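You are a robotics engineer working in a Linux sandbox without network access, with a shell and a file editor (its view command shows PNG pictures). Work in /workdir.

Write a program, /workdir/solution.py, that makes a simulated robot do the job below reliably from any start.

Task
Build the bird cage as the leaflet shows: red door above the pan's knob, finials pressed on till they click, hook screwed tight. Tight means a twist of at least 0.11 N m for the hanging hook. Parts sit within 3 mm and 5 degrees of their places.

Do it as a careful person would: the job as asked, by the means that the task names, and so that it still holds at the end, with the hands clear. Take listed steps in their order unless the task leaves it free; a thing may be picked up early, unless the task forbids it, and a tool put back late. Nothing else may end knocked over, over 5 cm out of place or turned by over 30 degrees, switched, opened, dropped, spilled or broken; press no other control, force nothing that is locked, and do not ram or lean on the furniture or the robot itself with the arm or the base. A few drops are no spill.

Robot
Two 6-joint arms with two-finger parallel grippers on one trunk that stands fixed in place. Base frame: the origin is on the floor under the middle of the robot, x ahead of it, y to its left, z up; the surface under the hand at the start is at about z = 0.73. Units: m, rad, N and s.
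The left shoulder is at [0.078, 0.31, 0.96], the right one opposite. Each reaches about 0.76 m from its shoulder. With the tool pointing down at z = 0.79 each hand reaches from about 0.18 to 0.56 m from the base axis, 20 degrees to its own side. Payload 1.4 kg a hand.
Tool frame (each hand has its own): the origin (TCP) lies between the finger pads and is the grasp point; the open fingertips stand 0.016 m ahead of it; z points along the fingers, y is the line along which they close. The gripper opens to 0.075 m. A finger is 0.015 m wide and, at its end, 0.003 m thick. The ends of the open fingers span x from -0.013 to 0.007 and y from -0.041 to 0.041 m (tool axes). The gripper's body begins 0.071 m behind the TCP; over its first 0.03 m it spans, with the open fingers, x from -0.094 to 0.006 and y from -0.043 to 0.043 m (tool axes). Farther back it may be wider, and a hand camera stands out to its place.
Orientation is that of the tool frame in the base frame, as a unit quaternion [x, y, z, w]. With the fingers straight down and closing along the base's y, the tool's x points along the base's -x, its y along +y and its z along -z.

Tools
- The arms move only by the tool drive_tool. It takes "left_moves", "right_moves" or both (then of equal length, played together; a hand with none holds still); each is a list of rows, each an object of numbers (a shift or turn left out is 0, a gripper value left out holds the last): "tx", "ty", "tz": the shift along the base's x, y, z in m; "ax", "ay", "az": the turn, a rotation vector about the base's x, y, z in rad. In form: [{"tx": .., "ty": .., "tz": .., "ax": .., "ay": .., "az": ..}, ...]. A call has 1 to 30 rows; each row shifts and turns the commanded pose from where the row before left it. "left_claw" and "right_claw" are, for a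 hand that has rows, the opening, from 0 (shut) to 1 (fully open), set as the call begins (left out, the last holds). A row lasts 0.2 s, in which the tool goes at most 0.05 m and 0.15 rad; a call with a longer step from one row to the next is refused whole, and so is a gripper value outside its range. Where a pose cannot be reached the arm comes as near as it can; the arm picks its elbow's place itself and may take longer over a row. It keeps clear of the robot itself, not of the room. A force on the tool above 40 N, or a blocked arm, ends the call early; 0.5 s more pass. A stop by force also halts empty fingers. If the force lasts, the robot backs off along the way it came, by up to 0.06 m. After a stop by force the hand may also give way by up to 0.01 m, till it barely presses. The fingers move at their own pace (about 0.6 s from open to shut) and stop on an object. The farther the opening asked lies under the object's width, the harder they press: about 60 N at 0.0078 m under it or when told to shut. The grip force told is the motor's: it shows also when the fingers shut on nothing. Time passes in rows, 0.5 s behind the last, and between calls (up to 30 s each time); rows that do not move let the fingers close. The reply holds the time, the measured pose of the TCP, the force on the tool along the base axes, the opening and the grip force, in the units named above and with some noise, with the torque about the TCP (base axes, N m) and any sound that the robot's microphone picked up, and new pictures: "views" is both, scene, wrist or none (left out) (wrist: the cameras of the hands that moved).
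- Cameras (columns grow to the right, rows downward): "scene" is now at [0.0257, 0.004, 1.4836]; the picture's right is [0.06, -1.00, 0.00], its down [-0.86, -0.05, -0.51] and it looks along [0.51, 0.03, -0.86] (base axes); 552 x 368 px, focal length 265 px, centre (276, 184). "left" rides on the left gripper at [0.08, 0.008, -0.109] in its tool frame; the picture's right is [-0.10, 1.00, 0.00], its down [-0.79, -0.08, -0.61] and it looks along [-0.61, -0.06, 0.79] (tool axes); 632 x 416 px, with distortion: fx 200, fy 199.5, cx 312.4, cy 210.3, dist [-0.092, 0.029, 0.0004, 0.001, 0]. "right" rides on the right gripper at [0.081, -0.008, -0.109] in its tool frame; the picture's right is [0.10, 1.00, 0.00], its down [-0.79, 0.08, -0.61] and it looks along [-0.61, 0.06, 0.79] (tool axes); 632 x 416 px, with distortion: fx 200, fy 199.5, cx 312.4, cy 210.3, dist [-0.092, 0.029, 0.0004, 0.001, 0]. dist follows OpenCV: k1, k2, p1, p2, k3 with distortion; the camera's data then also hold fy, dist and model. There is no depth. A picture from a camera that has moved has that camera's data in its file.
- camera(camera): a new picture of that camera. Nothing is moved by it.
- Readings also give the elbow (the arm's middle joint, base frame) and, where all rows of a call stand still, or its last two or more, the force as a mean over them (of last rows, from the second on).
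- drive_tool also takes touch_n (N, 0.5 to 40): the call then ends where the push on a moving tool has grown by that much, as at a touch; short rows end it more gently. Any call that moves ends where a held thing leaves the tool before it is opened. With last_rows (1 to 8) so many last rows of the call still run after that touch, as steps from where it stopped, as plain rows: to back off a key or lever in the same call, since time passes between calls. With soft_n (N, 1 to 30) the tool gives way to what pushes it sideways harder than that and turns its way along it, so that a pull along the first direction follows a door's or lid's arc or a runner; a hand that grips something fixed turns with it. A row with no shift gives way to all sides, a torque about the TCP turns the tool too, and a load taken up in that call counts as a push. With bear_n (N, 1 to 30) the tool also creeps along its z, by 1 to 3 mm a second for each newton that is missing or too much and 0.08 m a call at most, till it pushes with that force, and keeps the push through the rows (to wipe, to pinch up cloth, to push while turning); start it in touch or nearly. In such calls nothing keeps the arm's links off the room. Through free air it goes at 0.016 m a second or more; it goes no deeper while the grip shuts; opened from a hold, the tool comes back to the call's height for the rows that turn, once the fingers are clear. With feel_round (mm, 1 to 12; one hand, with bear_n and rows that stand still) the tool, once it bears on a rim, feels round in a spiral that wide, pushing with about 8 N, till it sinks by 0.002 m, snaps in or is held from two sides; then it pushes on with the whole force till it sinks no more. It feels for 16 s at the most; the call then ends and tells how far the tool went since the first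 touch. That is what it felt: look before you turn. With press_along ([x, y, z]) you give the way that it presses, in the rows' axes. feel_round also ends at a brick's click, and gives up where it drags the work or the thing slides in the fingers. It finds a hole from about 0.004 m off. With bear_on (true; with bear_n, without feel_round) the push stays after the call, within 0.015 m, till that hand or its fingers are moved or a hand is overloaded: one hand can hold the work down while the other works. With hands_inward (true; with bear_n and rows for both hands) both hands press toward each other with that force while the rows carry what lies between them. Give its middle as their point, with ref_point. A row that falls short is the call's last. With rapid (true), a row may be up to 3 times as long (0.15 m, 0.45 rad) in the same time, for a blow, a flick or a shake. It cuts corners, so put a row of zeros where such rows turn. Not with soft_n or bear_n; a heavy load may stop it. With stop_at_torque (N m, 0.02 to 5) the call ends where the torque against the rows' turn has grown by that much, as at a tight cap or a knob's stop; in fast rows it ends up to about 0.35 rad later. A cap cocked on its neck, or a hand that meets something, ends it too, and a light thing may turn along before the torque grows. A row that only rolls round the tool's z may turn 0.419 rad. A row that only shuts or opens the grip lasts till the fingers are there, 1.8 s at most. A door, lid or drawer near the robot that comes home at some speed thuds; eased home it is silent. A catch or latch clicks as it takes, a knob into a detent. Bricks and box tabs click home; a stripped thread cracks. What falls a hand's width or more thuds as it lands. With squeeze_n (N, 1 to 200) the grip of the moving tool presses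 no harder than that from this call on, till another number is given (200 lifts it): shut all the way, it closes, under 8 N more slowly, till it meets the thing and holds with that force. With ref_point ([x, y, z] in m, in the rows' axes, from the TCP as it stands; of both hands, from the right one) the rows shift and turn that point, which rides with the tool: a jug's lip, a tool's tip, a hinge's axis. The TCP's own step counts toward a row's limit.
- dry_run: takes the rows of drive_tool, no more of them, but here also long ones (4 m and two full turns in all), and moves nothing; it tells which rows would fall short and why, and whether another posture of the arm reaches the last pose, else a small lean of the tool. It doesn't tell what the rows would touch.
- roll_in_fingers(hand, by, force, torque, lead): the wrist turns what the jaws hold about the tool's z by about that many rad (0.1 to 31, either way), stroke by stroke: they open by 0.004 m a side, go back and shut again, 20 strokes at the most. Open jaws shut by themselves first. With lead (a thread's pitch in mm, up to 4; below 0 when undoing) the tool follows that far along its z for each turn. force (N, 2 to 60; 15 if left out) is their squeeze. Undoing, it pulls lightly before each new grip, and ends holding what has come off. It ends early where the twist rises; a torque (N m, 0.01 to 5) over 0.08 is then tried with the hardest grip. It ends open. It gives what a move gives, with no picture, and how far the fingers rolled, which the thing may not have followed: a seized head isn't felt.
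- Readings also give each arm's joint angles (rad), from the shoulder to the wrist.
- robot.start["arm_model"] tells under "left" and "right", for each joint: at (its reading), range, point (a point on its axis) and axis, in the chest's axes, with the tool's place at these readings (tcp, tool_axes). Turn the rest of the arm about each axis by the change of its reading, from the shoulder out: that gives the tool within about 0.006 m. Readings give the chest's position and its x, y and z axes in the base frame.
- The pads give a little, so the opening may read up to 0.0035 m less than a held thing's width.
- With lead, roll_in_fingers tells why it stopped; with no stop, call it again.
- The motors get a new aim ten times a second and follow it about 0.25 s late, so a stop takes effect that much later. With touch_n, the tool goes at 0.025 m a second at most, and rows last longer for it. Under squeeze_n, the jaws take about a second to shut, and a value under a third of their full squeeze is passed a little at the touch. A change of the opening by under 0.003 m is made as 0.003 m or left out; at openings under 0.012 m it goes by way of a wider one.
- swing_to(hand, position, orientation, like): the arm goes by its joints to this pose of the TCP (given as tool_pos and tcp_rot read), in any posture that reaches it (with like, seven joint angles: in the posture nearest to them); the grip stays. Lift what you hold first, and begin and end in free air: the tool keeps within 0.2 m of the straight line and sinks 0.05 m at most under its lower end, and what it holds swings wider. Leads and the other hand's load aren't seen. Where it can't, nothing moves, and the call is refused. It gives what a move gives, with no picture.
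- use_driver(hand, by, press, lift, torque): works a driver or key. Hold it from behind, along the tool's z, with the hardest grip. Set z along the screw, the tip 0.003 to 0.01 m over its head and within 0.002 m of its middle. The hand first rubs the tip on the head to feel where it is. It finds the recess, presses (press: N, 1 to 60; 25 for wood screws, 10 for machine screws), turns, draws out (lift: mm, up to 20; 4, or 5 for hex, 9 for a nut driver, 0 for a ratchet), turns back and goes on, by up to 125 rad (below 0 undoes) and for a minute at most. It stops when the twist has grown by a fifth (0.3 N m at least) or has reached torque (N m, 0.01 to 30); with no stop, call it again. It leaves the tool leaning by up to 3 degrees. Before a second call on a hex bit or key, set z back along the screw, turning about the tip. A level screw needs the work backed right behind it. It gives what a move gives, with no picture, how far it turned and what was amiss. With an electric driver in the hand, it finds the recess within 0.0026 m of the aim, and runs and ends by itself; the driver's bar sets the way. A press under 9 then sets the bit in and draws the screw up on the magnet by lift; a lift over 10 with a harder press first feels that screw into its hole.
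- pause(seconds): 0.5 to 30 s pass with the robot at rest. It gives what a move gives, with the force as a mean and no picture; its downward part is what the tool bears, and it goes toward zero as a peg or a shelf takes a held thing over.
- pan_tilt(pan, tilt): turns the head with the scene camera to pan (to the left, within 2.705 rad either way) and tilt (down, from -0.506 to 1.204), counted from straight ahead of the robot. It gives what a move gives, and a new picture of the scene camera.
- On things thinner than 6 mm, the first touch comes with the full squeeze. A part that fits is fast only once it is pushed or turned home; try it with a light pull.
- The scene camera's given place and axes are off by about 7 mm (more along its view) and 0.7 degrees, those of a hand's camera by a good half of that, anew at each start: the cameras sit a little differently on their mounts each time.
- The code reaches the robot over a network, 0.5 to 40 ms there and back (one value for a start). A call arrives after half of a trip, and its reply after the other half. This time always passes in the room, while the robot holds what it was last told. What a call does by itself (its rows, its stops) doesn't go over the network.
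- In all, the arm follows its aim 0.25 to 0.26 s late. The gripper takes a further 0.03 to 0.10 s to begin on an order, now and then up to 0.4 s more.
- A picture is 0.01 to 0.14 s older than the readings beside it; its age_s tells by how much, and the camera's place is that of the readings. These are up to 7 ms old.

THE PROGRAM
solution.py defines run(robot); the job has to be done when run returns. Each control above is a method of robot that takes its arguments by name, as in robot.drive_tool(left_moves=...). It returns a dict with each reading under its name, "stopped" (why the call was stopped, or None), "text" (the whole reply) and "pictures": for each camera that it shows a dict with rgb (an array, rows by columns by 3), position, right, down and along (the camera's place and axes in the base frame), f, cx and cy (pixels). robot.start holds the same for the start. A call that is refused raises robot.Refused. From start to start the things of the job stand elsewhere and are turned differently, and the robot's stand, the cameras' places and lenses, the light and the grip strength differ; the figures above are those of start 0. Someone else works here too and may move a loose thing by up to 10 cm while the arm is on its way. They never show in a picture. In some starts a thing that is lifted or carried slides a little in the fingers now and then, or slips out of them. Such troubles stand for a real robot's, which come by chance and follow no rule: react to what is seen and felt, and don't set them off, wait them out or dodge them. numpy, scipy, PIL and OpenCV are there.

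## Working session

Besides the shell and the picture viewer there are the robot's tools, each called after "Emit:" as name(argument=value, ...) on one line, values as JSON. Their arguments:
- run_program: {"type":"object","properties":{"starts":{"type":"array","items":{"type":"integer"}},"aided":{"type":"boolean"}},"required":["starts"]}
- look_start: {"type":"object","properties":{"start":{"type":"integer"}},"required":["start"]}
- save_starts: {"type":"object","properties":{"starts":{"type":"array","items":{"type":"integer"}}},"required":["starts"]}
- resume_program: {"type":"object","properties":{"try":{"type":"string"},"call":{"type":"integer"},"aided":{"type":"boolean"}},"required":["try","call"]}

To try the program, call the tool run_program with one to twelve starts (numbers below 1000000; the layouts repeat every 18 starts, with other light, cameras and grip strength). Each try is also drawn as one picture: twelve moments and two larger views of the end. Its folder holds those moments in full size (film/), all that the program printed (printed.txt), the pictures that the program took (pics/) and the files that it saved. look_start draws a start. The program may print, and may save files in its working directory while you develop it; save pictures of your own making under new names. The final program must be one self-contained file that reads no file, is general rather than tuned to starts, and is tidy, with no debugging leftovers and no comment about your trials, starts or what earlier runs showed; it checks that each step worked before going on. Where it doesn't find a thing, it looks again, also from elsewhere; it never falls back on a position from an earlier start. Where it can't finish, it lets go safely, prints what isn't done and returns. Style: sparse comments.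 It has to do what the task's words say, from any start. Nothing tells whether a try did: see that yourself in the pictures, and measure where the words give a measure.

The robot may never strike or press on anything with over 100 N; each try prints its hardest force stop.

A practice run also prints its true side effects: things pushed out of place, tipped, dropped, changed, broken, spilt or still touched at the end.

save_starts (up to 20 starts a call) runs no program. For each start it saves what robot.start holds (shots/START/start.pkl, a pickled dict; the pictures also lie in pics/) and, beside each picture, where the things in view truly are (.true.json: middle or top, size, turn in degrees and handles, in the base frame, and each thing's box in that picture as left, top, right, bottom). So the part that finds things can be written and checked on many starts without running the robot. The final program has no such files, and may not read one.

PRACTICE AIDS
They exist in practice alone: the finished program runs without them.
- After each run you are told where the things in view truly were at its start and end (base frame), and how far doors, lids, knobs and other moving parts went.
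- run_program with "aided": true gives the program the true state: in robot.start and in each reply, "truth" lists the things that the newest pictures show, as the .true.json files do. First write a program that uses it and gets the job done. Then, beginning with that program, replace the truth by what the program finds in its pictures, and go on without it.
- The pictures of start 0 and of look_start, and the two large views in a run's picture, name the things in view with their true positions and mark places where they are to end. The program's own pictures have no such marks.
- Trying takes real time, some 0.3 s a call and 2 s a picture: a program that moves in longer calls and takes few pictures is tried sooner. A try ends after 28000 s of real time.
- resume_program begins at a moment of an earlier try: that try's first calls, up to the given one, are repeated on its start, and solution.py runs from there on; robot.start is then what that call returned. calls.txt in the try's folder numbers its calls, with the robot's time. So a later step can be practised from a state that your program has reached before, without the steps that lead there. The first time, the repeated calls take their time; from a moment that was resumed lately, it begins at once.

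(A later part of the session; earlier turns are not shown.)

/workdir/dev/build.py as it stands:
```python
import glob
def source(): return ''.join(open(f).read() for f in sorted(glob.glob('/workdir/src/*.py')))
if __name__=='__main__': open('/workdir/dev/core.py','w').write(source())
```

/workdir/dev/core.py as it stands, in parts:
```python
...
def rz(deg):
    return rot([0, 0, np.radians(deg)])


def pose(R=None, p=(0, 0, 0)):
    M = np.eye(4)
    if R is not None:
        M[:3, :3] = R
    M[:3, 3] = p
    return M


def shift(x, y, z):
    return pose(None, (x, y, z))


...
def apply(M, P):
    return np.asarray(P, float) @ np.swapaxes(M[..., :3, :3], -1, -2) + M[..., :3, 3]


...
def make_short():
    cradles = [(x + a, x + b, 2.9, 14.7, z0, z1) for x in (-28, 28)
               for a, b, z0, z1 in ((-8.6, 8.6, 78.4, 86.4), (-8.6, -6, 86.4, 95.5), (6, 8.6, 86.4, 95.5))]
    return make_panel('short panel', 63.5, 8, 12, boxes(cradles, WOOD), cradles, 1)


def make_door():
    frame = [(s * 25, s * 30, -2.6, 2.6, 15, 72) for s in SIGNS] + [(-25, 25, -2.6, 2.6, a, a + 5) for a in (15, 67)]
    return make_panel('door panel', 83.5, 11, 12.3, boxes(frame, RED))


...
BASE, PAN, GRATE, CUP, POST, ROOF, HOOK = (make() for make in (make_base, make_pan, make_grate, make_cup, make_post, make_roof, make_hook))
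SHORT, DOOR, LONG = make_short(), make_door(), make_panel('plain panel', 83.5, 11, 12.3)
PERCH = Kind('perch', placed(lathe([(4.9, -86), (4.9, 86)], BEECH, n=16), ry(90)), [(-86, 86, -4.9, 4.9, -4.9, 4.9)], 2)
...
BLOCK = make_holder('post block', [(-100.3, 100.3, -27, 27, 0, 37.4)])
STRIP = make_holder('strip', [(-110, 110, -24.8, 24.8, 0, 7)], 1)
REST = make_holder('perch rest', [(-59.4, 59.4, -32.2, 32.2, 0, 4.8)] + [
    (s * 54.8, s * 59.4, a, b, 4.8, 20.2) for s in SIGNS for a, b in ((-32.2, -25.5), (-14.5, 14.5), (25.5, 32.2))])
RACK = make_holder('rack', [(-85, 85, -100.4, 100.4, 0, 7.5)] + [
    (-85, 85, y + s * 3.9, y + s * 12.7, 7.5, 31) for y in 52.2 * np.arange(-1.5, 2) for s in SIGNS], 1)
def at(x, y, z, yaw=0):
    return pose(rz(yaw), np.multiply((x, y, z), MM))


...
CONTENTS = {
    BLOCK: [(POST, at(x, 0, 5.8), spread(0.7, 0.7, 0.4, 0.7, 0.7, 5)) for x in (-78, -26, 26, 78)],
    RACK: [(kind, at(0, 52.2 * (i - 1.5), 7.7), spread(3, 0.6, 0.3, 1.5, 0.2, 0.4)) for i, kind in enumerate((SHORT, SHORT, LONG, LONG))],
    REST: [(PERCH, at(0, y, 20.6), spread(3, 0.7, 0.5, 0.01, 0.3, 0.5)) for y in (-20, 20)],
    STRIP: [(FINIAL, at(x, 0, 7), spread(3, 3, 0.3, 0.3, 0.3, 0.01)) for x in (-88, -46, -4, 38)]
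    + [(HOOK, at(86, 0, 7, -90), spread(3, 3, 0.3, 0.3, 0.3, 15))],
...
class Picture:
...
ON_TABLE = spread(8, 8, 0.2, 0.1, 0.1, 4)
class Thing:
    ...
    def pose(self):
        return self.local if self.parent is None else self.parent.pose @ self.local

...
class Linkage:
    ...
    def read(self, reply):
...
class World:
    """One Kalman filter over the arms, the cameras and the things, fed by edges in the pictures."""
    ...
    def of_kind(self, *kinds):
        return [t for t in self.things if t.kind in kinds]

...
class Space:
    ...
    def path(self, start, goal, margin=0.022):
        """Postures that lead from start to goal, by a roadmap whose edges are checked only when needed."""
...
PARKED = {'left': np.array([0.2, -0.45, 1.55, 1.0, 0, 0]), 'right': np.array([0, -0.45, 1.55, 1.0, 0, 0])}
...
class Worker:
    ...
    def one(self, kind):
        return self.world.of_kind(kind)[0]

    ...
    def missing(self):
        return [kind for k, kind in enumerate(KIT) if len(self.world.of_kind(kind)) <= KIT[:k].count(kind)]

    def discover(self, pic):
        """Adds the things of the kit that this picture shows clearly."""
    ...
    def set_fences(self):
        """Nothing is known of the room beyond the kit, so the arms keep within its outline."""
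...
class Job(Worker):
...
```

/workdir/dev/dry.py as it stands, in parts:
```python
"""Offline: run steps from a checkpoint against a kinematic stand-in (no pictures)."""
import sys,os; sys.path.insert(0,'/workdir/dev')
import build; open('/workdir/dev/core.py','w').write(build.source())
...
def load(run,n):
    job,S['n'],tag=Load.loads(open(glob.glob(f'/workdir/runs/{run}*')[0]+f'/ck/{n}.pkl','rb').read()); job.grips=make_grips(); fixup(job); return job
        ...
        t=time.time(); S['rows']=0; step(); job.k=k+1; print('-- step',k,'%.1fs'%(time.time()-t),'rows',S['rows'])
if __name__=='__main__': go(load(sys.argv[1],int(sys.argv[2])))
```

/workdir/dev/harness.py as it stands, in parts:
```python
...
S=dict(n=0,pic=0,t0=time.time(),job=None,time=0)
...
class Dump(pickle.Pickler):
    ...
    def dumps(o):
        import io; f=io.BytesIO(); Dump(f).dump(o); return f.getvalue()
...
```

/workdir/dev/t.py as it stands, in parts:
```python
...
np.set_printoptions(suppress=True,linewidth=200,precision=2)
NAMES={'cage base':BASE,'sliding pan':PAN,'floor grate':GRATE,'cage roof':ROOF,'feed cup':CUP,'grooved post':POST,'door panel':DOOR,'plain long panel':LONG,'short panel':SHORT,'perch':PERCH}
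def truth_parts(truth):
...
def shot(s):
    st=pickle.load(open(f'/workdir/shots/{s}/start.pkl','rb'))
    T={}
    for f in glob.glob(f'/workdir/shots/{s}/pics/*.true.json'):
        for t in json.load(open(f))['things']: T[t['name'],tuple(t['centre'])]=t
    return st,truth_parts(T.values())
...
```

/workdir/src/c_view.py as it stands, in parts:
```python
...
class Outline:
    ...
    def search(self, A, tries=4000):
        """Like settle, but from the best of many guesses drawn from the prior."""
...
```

View /workdir/v/a.png

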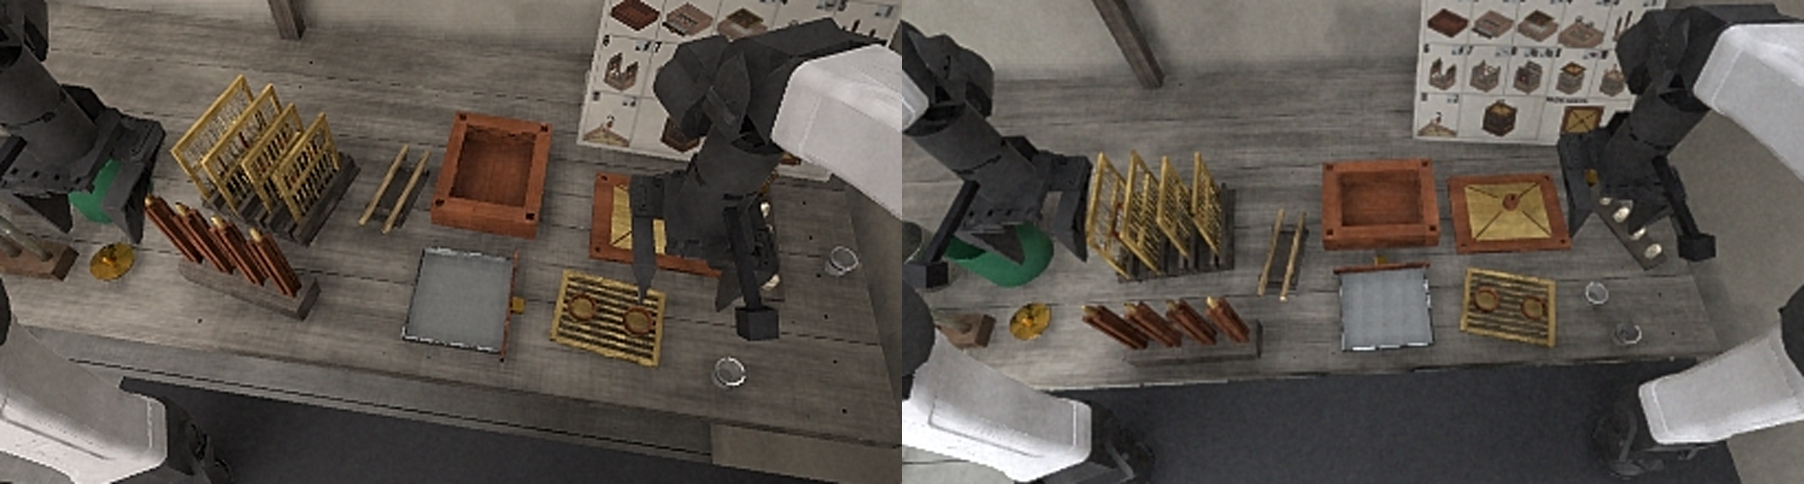

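```bash
cd /workdir && cat > dev/fake.py <<'E'
"""Worlds for all layouts from the saved truth, for dry runs."""
import sys; sys.path.insert(0,'/workdir/dev')
from dry import *
import json
NAMES={'cage base':BASE,'sliding pan':PAN,'floor grate':GRATE,'cage roof':ROOF,'feed cup':CUP,'grooved post':POST,'door panel':DOOR,'plain long panel':LONG,'short panel':SHORT,'perch':PERCH}
class Fake:
    class Refused(Exception): pass
def make(s):
    r=Fake(); r.start=pickle.load(open(f'/workdir/shots/{s}/start.pkl','rb')); T={}
    for f in glob.glob(f'/workdir/shots/{s}/pics/*.true.json'):
        for t in json.load(open(f))['things']: T[t['name'],tuple(t['centre'])]=t
    job=Job(r); S['job']=job; w=job.world; P={}
    for t in T.values():
        k=NAMES.get(t['name'])
        if k: P.setdefault(k,[]).append(pose(rz(t['yaw']),(*t['centre'][:2],0)))
    def add(k,M):
        th=w.add(k,w.table,M,ON_TABLE)
        for m,X,sd in CONTENTS.get(k,()): w.add(m,th,X,sd)
    for k in (BASE,PAN,GRATE,ROOF,CUP):
        for M in P.get(k,()): add(k,M@shift(0,.0122*(k is PAN),0))
    def mean(Ms): return np.mean([M[:3,3] for M in Ms],0)
    def axis(Ms): p=np.array([M[:2,3] for M in Ms]); d=p[p[:,1].argmax()]-p[p[:,1].argmin()]; return np.degrees(np.arctan2(d[1],d[0]))
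    add(BLOCK,pose(rz(axis(P[POST])),mean(P[POST])))
    add(REST,pose(P[PERCH][0][:3,:3]@rz(90),mean(P[PERCH])))
    add(RACK,P[LONG][0]@at(0,-26.1,0)); w.of_kind(LONG)[1].kind=DOOR
    for c in ('right','scene'):
        if job.missing():
            see=World.see; World.see=lambda *a:None; ta=Job.tell_apart; Job.tell_apart=lambda *a:None
            job.discover(Picture(c,r.start['pictures'][c])); World.see=see; Job.tell_apart=ta
    note=[k.name for k in job.missing()]
    if STRIP in job.missing(): add(STRIP,pose(rz(10),job.one(ROOF).local[:3,3]+(-0.02,-0.2,0)))
    while CUP in job.missing(): add(CUP,pose(None,job.one(GRATE).local[:3,3]+(0.05*len(w.of_kind(CUP)),-0.2,0)))
    job.set_fences(); job.k=1; job.patterns={}; job.rig.reply=None
    for h in job.hands.values(): h.arm.q=PARKED[h.side].copy(); h.goal=h.arm.q.copy()
    os.makedirs('/workdir/runs/fake/ck',exist_ok=True); open(f'/workdir/runs/fake/ck/{s}.pkl','wb').write(Dump.dumps((job,0,'fake'))); return job,note
def plan(job,title):
    im=np.full((330,620,3),255,np.uint8)
    for t in job.world.things:
        for c,h in zip(t.kind.centres,t.kind.halves):
            q=apply(t.pose,c+h*np.array([(1,1,0),(1,-1,0),(-1,-1,0),(-1,1,0)])); cv2.polylines(im,[np.int32(np.c_[340-500*q[:,1],400-500*q[:,0]])],True,(0,0,200) if t.kind in(BASE,PAN) else (90,90,90),1)
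    cv2.putText(im,str(title),(5,20),0,.7,(0,0,0),2); return im
if __name__=='__main__':
    ims=[]
    for s in range(18):
        job,note=make(s); print(s,note,round(job.front,3)); ims.append(plan(job,s))
    cv2.imwrite('/workdir/v/a.png',np.vstack([np.hstack(ims[i:i+3]) for i in range(0,18,3)]))
E
python3 dev/fake.py
```

```text
0 ['strip'] 0.316
1 [] 0.23
2 ['strip'] 0.295
3 [] 0.22
4 ['strip'] 0.28
5 [] 0.233
6 [] 0.281
7 [] 0.293
8 [] 0.219
9 ['strip'] 0.223
10 ['strip'] 0.279
11 [] 0.234
12 ['strip'] 0.23
13 ['strip'] 0.238
14 [] 0.232
15 [] 0.291
16 [] 0.21
17 ['strip'] 0.335
```

View /workdir/v/a.png

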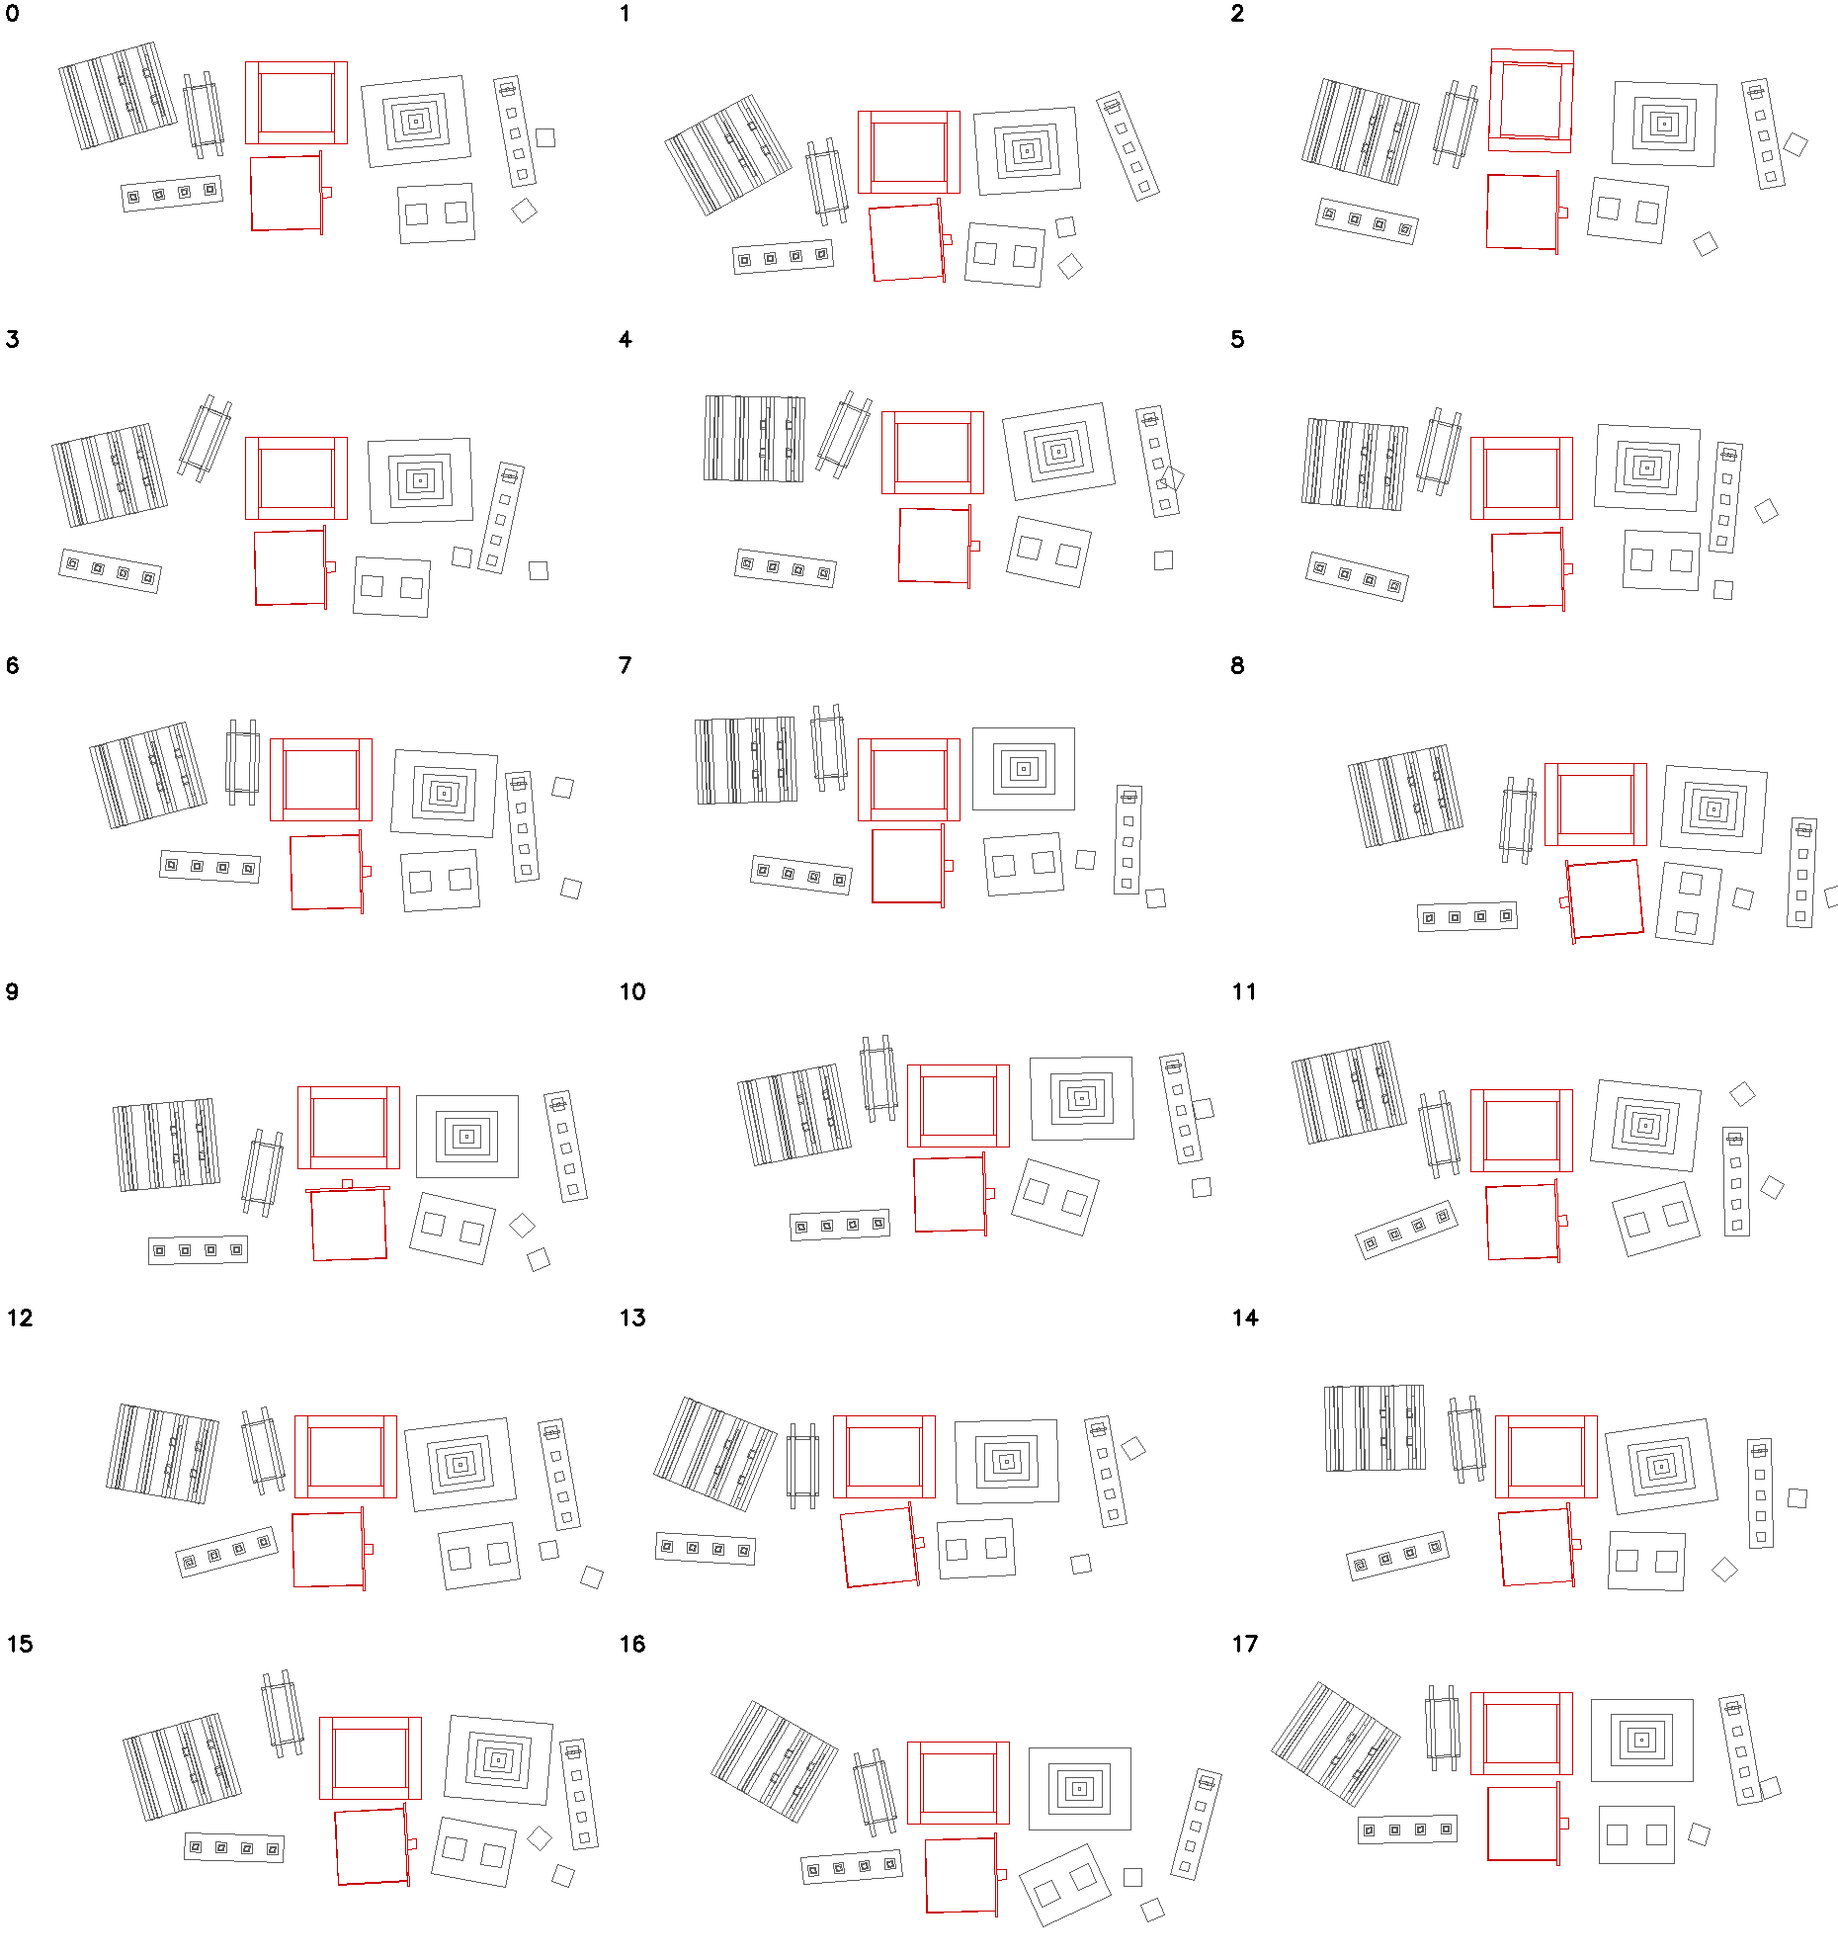

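```bash
cd /workdir && python3 - <<'E'
import re,glob,collections
D=collections.defaultdict(list)
for r in ('008','010','012','013'):
    L=open(glob.glob(f'runs/{r}*')[0]+'/trace.txt').read().split('\n'); w={'l':75,'r':75}; held={'l':False,'r':False}
    for l in L:
        m=re.search(r"drive_tool (.) .*_claw': ([\d.]+)",l)
        if m: held[m[1]]=float(m[2])==0
        if '] see ' in l:
            for n,f,p in re.findall(r'(?:\d |\] )([a-z ]+):([\d.]+)/(\d+)',l): D[n,held['l'] or held['r']].append((float(f),int(p)))
import numpy as np
for k in sorted(D):
    a=np.array(D[k]); print(k,len(a),'fit',np.percentile(a[:,0],[0,10,50]).round(2),'pts',np.percentile(a[:,1],[0,10,50]).round())
E
grep -h "seated\|down\|slid\|push\|pan off" runs/010*/trace.txt runs/012*/trace.txt | grep -v "   slid" | cut -c1-150; sed -n '/^class Outline/,$p' src/c_view.py
```

```text
('base', False) 24 fit [0.   0.58 0.84] pts [ 0. 12. 67.]
('base', True) 114 fit [0.  0.  0.8] pts [ 0.  0. 72.]
('cup', True) 18 fit [0.55 0.64 0.68] pts [43. 49. 60.]
('door panel', False) 4 fit [0.59 0.6  0.73] pts [24. 36. 70.]
('door panel', True) 9 fit [0.   0.45 0.72] pts [ 0. 51. 65.]
('finial', False) 12 fit [0.3  0.51 0.86] pts [19. 23. 28.]
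('finial', True) 26 fit [0.02 0.03 0.18] pts [23. 24. 30.]
('grate', True) 8 fit [0.5  0.51 0.61] pts [510. 512. 582.]
('pan', False) 3 fit [0.63 0.64 0.68] pts [171. 176. 196.]
('pan', True) 10 fit [0.49 0.62 0.74] pts [122. 137. 209.]
('perch', False) 6 fit [0.64 0.74 0.89] pts [28. 30. 48.]
('perch', True) 12 fit [0.57 0.64 0.81] pts [15. 18. 26.]
('perch rest', False) 2 fit [0.44 0.45 0.47] pts [115. 117. 124.]
('plain panel', False) 4 fit [0.83 0.84 0.86] pts [ 14.  42. 109.]
('plain panel', True) 9 fit [0.   0.62 0.82] pts [  0.  73. 134.]
('post', False) 6 fit [0.68 0.7  0.75] pts [133. 138. 147.]
('post', True) 28 fit [0.46 0.64 0.7 ] pts [112. 118. 148.]
('post block', False) 2 fit [0.24 0.25 0.28] pts [29. 30. 34.]
('post block', True) 2 fit [0.24 0.24 0.26] pts [33. 34. 36.]
('rack', False) 4 fit [0.44 0.5  0.7 ] pts [134. 172. 289.]
('roof', False) 3 fit [0.91 0.92 0.95] pts [273. 279. 302.]
('roof', True) 5 fit [0.84 0.84 0.86] pts [302. 312. 332.]
('short panel', False) 8 fit [0.57 0.69 0.89] pts [ 19.  32. 128.]
('short panel', True) 22 fit [0.43 0.64 0.82] pts [ 15.  75. 113.]
('strip', False) 4 fit [0.52 0.53 0.55] pts [122. 127. 162.]
[45] slid True [-7.6 17.6  0.3 -0.1 -0.   3.2]
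[49] push 0.008560595019635244 0.06067343977497158 True [57.8  3.9  0. ]
[51] pan off [-1.   0.3  0.2  0.1  0.   0.2] [0.6 0.5 0.3 0.2 0.2 0.3]
[64]    hover slide -4.2 side 1.0 height 5.7 [ 2.5 -2.5  0.2]
[65]    dip slide -2.8 side -1.5 height -4.3 [ 3.2 -2.6 -0.2]
[67]    up slide -0.2 side 0.1 height -6.7 [0.4 0.1 0. ]
[68]    seen slide 0.6 side -0.3 height -7.4 [ 0.5  0.2 -0.1]
[70] down [ 0.5  0.4  2.9 -0.4 -0.2 -0.1]
[73] seated [ 0.4  0.9  3.2 -0.3  0.1 -0.2] [0.4 0.4 0.5 0.4 0.3 0.2]
[85]    hover slide 1.1 side -0.3 height 2.0 [ 8.1 -8.1 -0.2]
[86]    dip slide -0.8 side 1.2 height -3.0 [ 8.2 -8.6 -0.2]
[88]    up slide 0.2 side 1.6 height -2.0 [-0.1 -0.4 -0.2]
[89]    seen slide 1.6 side 2.7 height -1.7 [-0.2 -0.3 -0.4]
[92]    hover slide -0.5 side 1.4 height 4.1 [-8.4 -8.   0.1]
[93]    dip slide -1.9 side -0.9 height -0.5 [-8.4 -8.7  0.1]
[95]    up slide -1.5 side 0.2 height -4.0 [-0.2 -0.5 -0. ]
[96]    seen slide -1.3 side 0.3 height -3.2 [-0.3 -0.5  0.1]
[98] down [0.2 1.3 2.7 0.4 0.1 0.1]
[101] seated [0.1 1.1 2.7 0.4 0.  0. ] [0.6 0.8 0.6 0.8 0.7 1. ]
[113]    hover slide 0.5 side -0.7 height 3.7 [ 8.1 -8.1  0.1]
[114]    dip slide -2.7 side 1.7 height -1.7 [ 8.5 -8.8 -0.1]
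[116]    up slide -0.2 side 1.0 height -6.3 [ 0.2 -0.1  0. ]
[117]    seen slide 0.1 side 2.4 height -5.9 [ 0.2 -0.2 -0.3]
[119] down [ 0.9  2.1  2.9  0.3 -0.1  0.1]
[122] seated [1.1 1.9 2.9 0.2 0.1 0. ] [0.6 0.9 0.5 0.7 0.7 1. ]
[134]    hover slide -0.7 side -0.4 height 4.9 [ 8.2 -8.4 -0.1]
[135]    dip slide -4.3 side -0.0 height -1.7 [ 8.7 -8.6 -0.1]
[137]    up slide -3.1 side 2.7 height -0.7 [ 0.3 -1.1 -0.4]
[138]    seen slide -3.4 side 4.2 height 0.4 [ 0.3 -1.3 -0.5]
[141]    hover slide -1.2 side 0.7 height 6.9 [-8.4 -8.2  0.6]
[142]    dip slide -4.9 side -1.2 height -0.8 [-8.3 -9.1 -0.2]
[144]    up slide -1.4 side -0.5 height -6.9 [ 0.1 -0.4 -0.1]
[145]    seen slide -0.4 side -0.6 height -6.6 [ 0.1 -0.4  0.1]
[147] down [0.2 0.8 0.3 0.2 0.1 0. ]
[150] seated [0.1 0.8 0.3 0.3 0.  0. ] [0.9 0.5 0.5 0.2 0.6 0.7]
[162]    hover slide -1.8 side 3.3 height 2.3 [ 8.1 -8.5 -0.2]
[163]    dip slide -3.2 side -0.1 height -1.4 [ 8.8 -8.6 -0.2]
[165]    up slide -0.1 side 1.9 height -5.6 [ 0.2 -0.2 -0.3]
[166]    seen slide -0.5 side -0.3 height -4.8 [ 0.3 -0.3 -0. ]
[168] down [-0.2  0.4  1.1  0.2  0.2  0.1]
[171] seated [-0.4  0.4  0.8  0.3  0.1  0. ] [0.9 0.5 0.5 0.2 0.6 0.7]
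[185]    hover slide -2.6 side 0.2 height 3.2 [ 8.1 -8.2 -0.2]
[186]    dip slide -1.9 side -0.0 height -3.2 [ 8.3 -8.4 -0.2]
[188]    up slide -0.0 side -1.7 height -7.2 [ 0.3 -0.1  0. ]
[189]    seen slide 0.1 side -0.4 height -6.6 [ 0.2 -0.1 -0.1]
[191] down [-0.3  0.6  0.2  0.1 -0.2 -0.1]
[194] seated [-0.3  0.4  0.1  0.  -0.2 -0.1] [1.  0.5 0.7 0.2 0.7 0.7]
[207]    hover slide -3.5 side 0.9 height 7.6 [ 8.5 -8.6 -0. ]
[208]    dip slide -3.3 side 0.1 height -2.0 [ 8.4 -8.6  0.1]
[210]    up slide 0.0 side 1.4 height -8.2 [ 0.  -0.2 -0.1]
[211]    seen slide -0.3 side 0.3 height -8.0 [ 0.1 -0.2  0.1]
[213] down [ 0.4  0.1 -0.4  0.3  0.1  0.4]
[216] seated [ 0.4 -0.1 -0.3  0.1 -0.1  0.4] [1.1 0.5 0.7 0.2 0.7 0.7]
[252] down [-0.7 -0.1  0.3 -0.1  0.1 -0.1]
[257] seated [-1.   0.1  0.3 -0.1  0.3  0. ] [0.5 0.7 0.4 0.4 0.3 0.5]
[282] down [-0.7 -0.9 -0.1 -0.1  0.1  0.2]
[287] seated [-0.6 -1.  -0.1 -0.   0.3  0.2] [0.6 0.5 0.4 0.3 0.3 0.4]
[306] down [ 0.1 -0.3  0.4 -0.2 -0.2 -0.1]
[310] seated [-0.4 -0.3  0.2 -0.4 -0.  -0.2] [0.7 0.5 0.9 0.8 0.7 0.4]
[328] down [-0.1 -1.   0.3 -0.2  0.1 -0.1]
[332] seated [ 0.1 -1.7  0.6 -0.4  0.4 -0.2] [0.7 0.5 0.9 0.8 0.8 0.5]
[356] down [-0.3  0.5 -0.3 -0.1  0.1 -0. ]
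[361] seated [-0.5  1.7 -0.2  0.4  0.1 -0. ] [0.5 0.6 0.3 0.3 0.3 0.5]
[386] down [-0.3 -0.   0.1  0.1 -0.1  0.2]
[391] seated [ 0.7 -0.3  0.6 -0.1 -0.  -0. ] [0.7 0.5 0.5 0.3 0.5 0.4]
[409] down [-0.4  0.5  2.2 -0.1  0.3 -0. ]
[413] seated [0.2 0.4 2.  0.1 0.3 0.2] [0.5 0.6 0.7 0.3 0.2 0.2]
class Outline:
    """Points along the visible edges of some bodies, and what the picture shows across each."""

    def __init__(self, pic, bodies, wanted, spacing=3.0):
        found = [self.sample_edges(pic, k, *bodies[k], spacing) for k in wanted]
        body, edge, along, P, D = (np.concatenate(a) for a in zip(*found))
        xy = P[:, :2] / P[:, 2:]
        tangent = unit(D[:, :2] - xy * D[:, 2:])
        across = tangent[:, ::-1] * (1, -1) / pic.f[0]
        n = len(P)
        steps = (-0.15, 0.15, -1.8, 1.8)
        depth, owner, stuff, normal = (a.reshape((4, n) + a.shape[1:]) for a in
                                       cast(np.concatenate([xy + s * across for s in steps]), bodies))
        slack = 0.0004 + 0.008 * P[:, 2]
        own = (np.abs(depth[:2] - P[:, 2]) < slack) & (owner[:2] == body)
        shown = own.any(0) & (depth[:2].min(0) > P[:, 2] - slack)
        crease = (normal[0] * normal[1]).sum(1) < 0.8
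        self.step = (stuff[0] != stuff[1])
        real = self.step | crease | (np.abs(depth[0] - depth[1]) > 0.004)
        alone = (stuff[0] == stuff[2]) & (stuff[1] == stuff[3])
        for a, b in ((0, 2), (1, 3)):
            alone &= self.step | ((normal[a] * normal[b]).sum(1) > 0.8)
        keep = shown & real & alone
        self.pic, self.step, self.usable = pic, self.step[keep], keep[keep]
        self.body, self.edge, self.along, self.P = body[keep], edge[keep], along[keep], P[keep]
        self.stuff = stuff[:2, keep]
        xy, tangent = xy[keep], tangent[keep]
        self.uv = pic.bend(xy)
        self.tangent = unit(pic.bend(xy + 1e-4 * tangent) - self.uv)
        self.normal = self.tangent[:, ::-1] * (1, -1)
        # pixels across the edge per metre that the point moves in the camera's frame
        g = np.stack([((pic.project(self.P + 1e-5 * e) - self.uv) * self.normal).sum(1) for e in np.eye(3)], 1) / 1e-5
        self.gain = np.c_[g, np.cross(self.P, g)]

    @staticmethod
    def sample_edges(pic, k, mesh, M, spacing):
        eye = inv(M)[:3, 3]
        facing = ((eye - mesh.edges[:, :1]) * mesh.normals[mesh.sides]).sum(2) > 0
        index = np.flatnonzero(np.where(mesh.sharp, facing.any(1), facing[:, 0] != facing[:, 1]))
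        E = apply(M, mesh.edges[index])
        far = np.linalg.norm(E, axis=2)
        angle = np.linalg.norm(E[:, 0] / far[:, :1] - E[:, 1] / far[:, 1:], axis=1)
        count = np.floor(angle * pic.f[0] / spacing + (index * 0.618) % 1).astype(int)
        row = np.repeat(np.arange(len(index)), count)
        s = (np.arange(len(row)) - np.repeat(np.cumsum(count) - count, count) + 0.5) / count[row]
        t = s * far[row, 0] / (s * far[row, 0] + (1 - s) * far[row, 1])
        D = E[row, 1] - E[row, 0]
        P = E[row, 0] + t[:, None] * D
        ok = (P[:, 2] > 0.015) & pic.inside(pic.project(P), 4)
        return np.full(ok.sum(), k), index[row][ok], t[ok], P[ok], D[ok]

    def scan(self, reach, keep=5):
        """Colour steps within reach pixels of each point: their offsets and how well they suit the model."""
        s = np.arange(-2 * int(reach + 4), 2 * int(reach + 4) + 1) / 2
        line = self.uv[:, None] + s[:, None] * self.normal[:, None]
        colour = sum(self.pic.sample(line + t * self.tangent[:, None]) for t in (-1.2, 0, 1.2)) / 3
        slope = gaussian_filter1d(colour, 1.5, axis=1, order=1) * 2
        grey = slope.mean(2)
        power = np.sqrt(grey ** 2 + 4 * ((slope - grey[..., None]) ** 2).mean(2))
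        mid, left, right = power[:, 5:-5], power[:, 4:-6], power[:, 6:-4]
        tone = tones(gaussian_filter1d(colour, 1.0, axis=1))
        before, after = tone[:, 1:-9], tone[:, 9:-1]
        a, b = self.stuff[0][:, None], self.stuff[1][:, None]
        fit = likeness(before, a) * likeness(after, b)
        for side, other, stuff, beyond in ((before, after, a, b), (after, before, b, a)):
            fit *= np.where(beyond == ANY, 1 - 0.8 * np.minimum(likeness(other, stuff) / likeness(side, stuff), 1), 1)
        contrast = mid / (colour[:, 5:-5].mean(2) + 0.25)
        score = fit * contrast ** 2 / (contrast ** 2 + 0.035 ** 2) * ((mid > left) & (mid >= right))
        score *= self.pic.inside(line[:, 5:-5]) & self.usable[:, None]
        offset = s[5:-5] + 0.25 * (right - left) / np.maximum(2 * mid - left - right, 1e-6)
        best = np.argsort(-score, 1)[:, :keep]
        self.score = np.take_along_axis(score, best, 1)
        self.offset = np.where(self.score > 0, np.take_along_axis(offset, best, 1), 99)

    def pull(self, moved, sigma):
        """Soft matches for points that have moved by so many pixels: target offsets and weights."""
        sigma = np.broadcast_to(sigma, moved.shape)[:, None]
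        w = self.score * np.exp(-0.5 * ((self.offset - moved[:, None]) / sigma) ** 2)
        total = w.sum(1)
        return (w * self.offset).sum(1) / np.maximum(total, 1e-9), total / (total + 0.15)

    def merit(self, moved, sigma):
        w = self.score * np.exp(-0.5 * ((self.offset - moved[..., None]) / sigma) ** 2)
        return np.log1p(w.max(-1) / 0.15)

    def agree(self, moved):
        w = self.score * np.exp(-0.5 * ((self.offset - moved[:, None]) / 1.0) ** 2)
        return np.minimum(w.max(1) / 0.4, 1)

    def settle(self, A, z, sigmas, noise=2.0):
        """Robust fit of whitened unknowns z, which move the points by A z pixels."""
        for sigma in sigmas:
            target, w = self.pull(A @ z, sigma)
            w = w / (noise * max(sigma, 1)) ** 2
            z = np.linalg.solve((A.T * w) @ A + np.eye(len(z)), (A.T * w) @ target)
        return z

    def search(self, A, tries=4000):
        """Like settle, but from the best of many guesses drawn from the prior."""
        pick = np.random.default_rng(0).permutation(len(A))[:400]
        _, size, modes = np.linalg.svd(A[pick], full_matrices=False)
        spread = size / np.sqrt(len(pick))
        modes = modes[:max(1, min(8, (spread > 0.7).sum()))]
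        sigma = float(np.clip(spread[0] / 5, 1.2, 3.5))
        grid = np.arange(-70, 71, dtype=float)
        table = self.merit(grid[:, None] + np.zeros(len(A)), sigma).T[pick].astype(np.float32)
        rng, B = np.random.default_rng(1), A[pick] @ modes.T
        Z = rng.normal(size=(tries, len(modes))) * 1.2
        Z[0] = 0
        for jitter in (0.35, 0.15, 0):
            cell = np.clip(np.rint(Z @ B.T).astype(int) + 70, 0, 140)
            value = table[np.arange(len(pick)), cell].sum(1) * 0.15 - 0.5 * (Z ** 2).sum(1)
            Z = Z[np.argsort(-value)[:60]]
            if jitter:
                Z = np.r_[Z, np.repeat(Z, 25, 0) + rng.normal(size=(25 * len(Z), len(modes))) * jitter]
        starts = [np.zeros(A.shape[1])] + [z @ modes for z in Z[:1]] + [z @ modes for z in Z[5::12]]
        ends = [self.settle(A, z, (sigma, sigma, 2, 1.5, 1.2)) for z in starts]
        weight = 0.15 * len(pick) / len(A)
        return max(ends, key=lambda z: self.merit(A @ z, 1.2).sum() * weight - 0.5 * z @ z)
```

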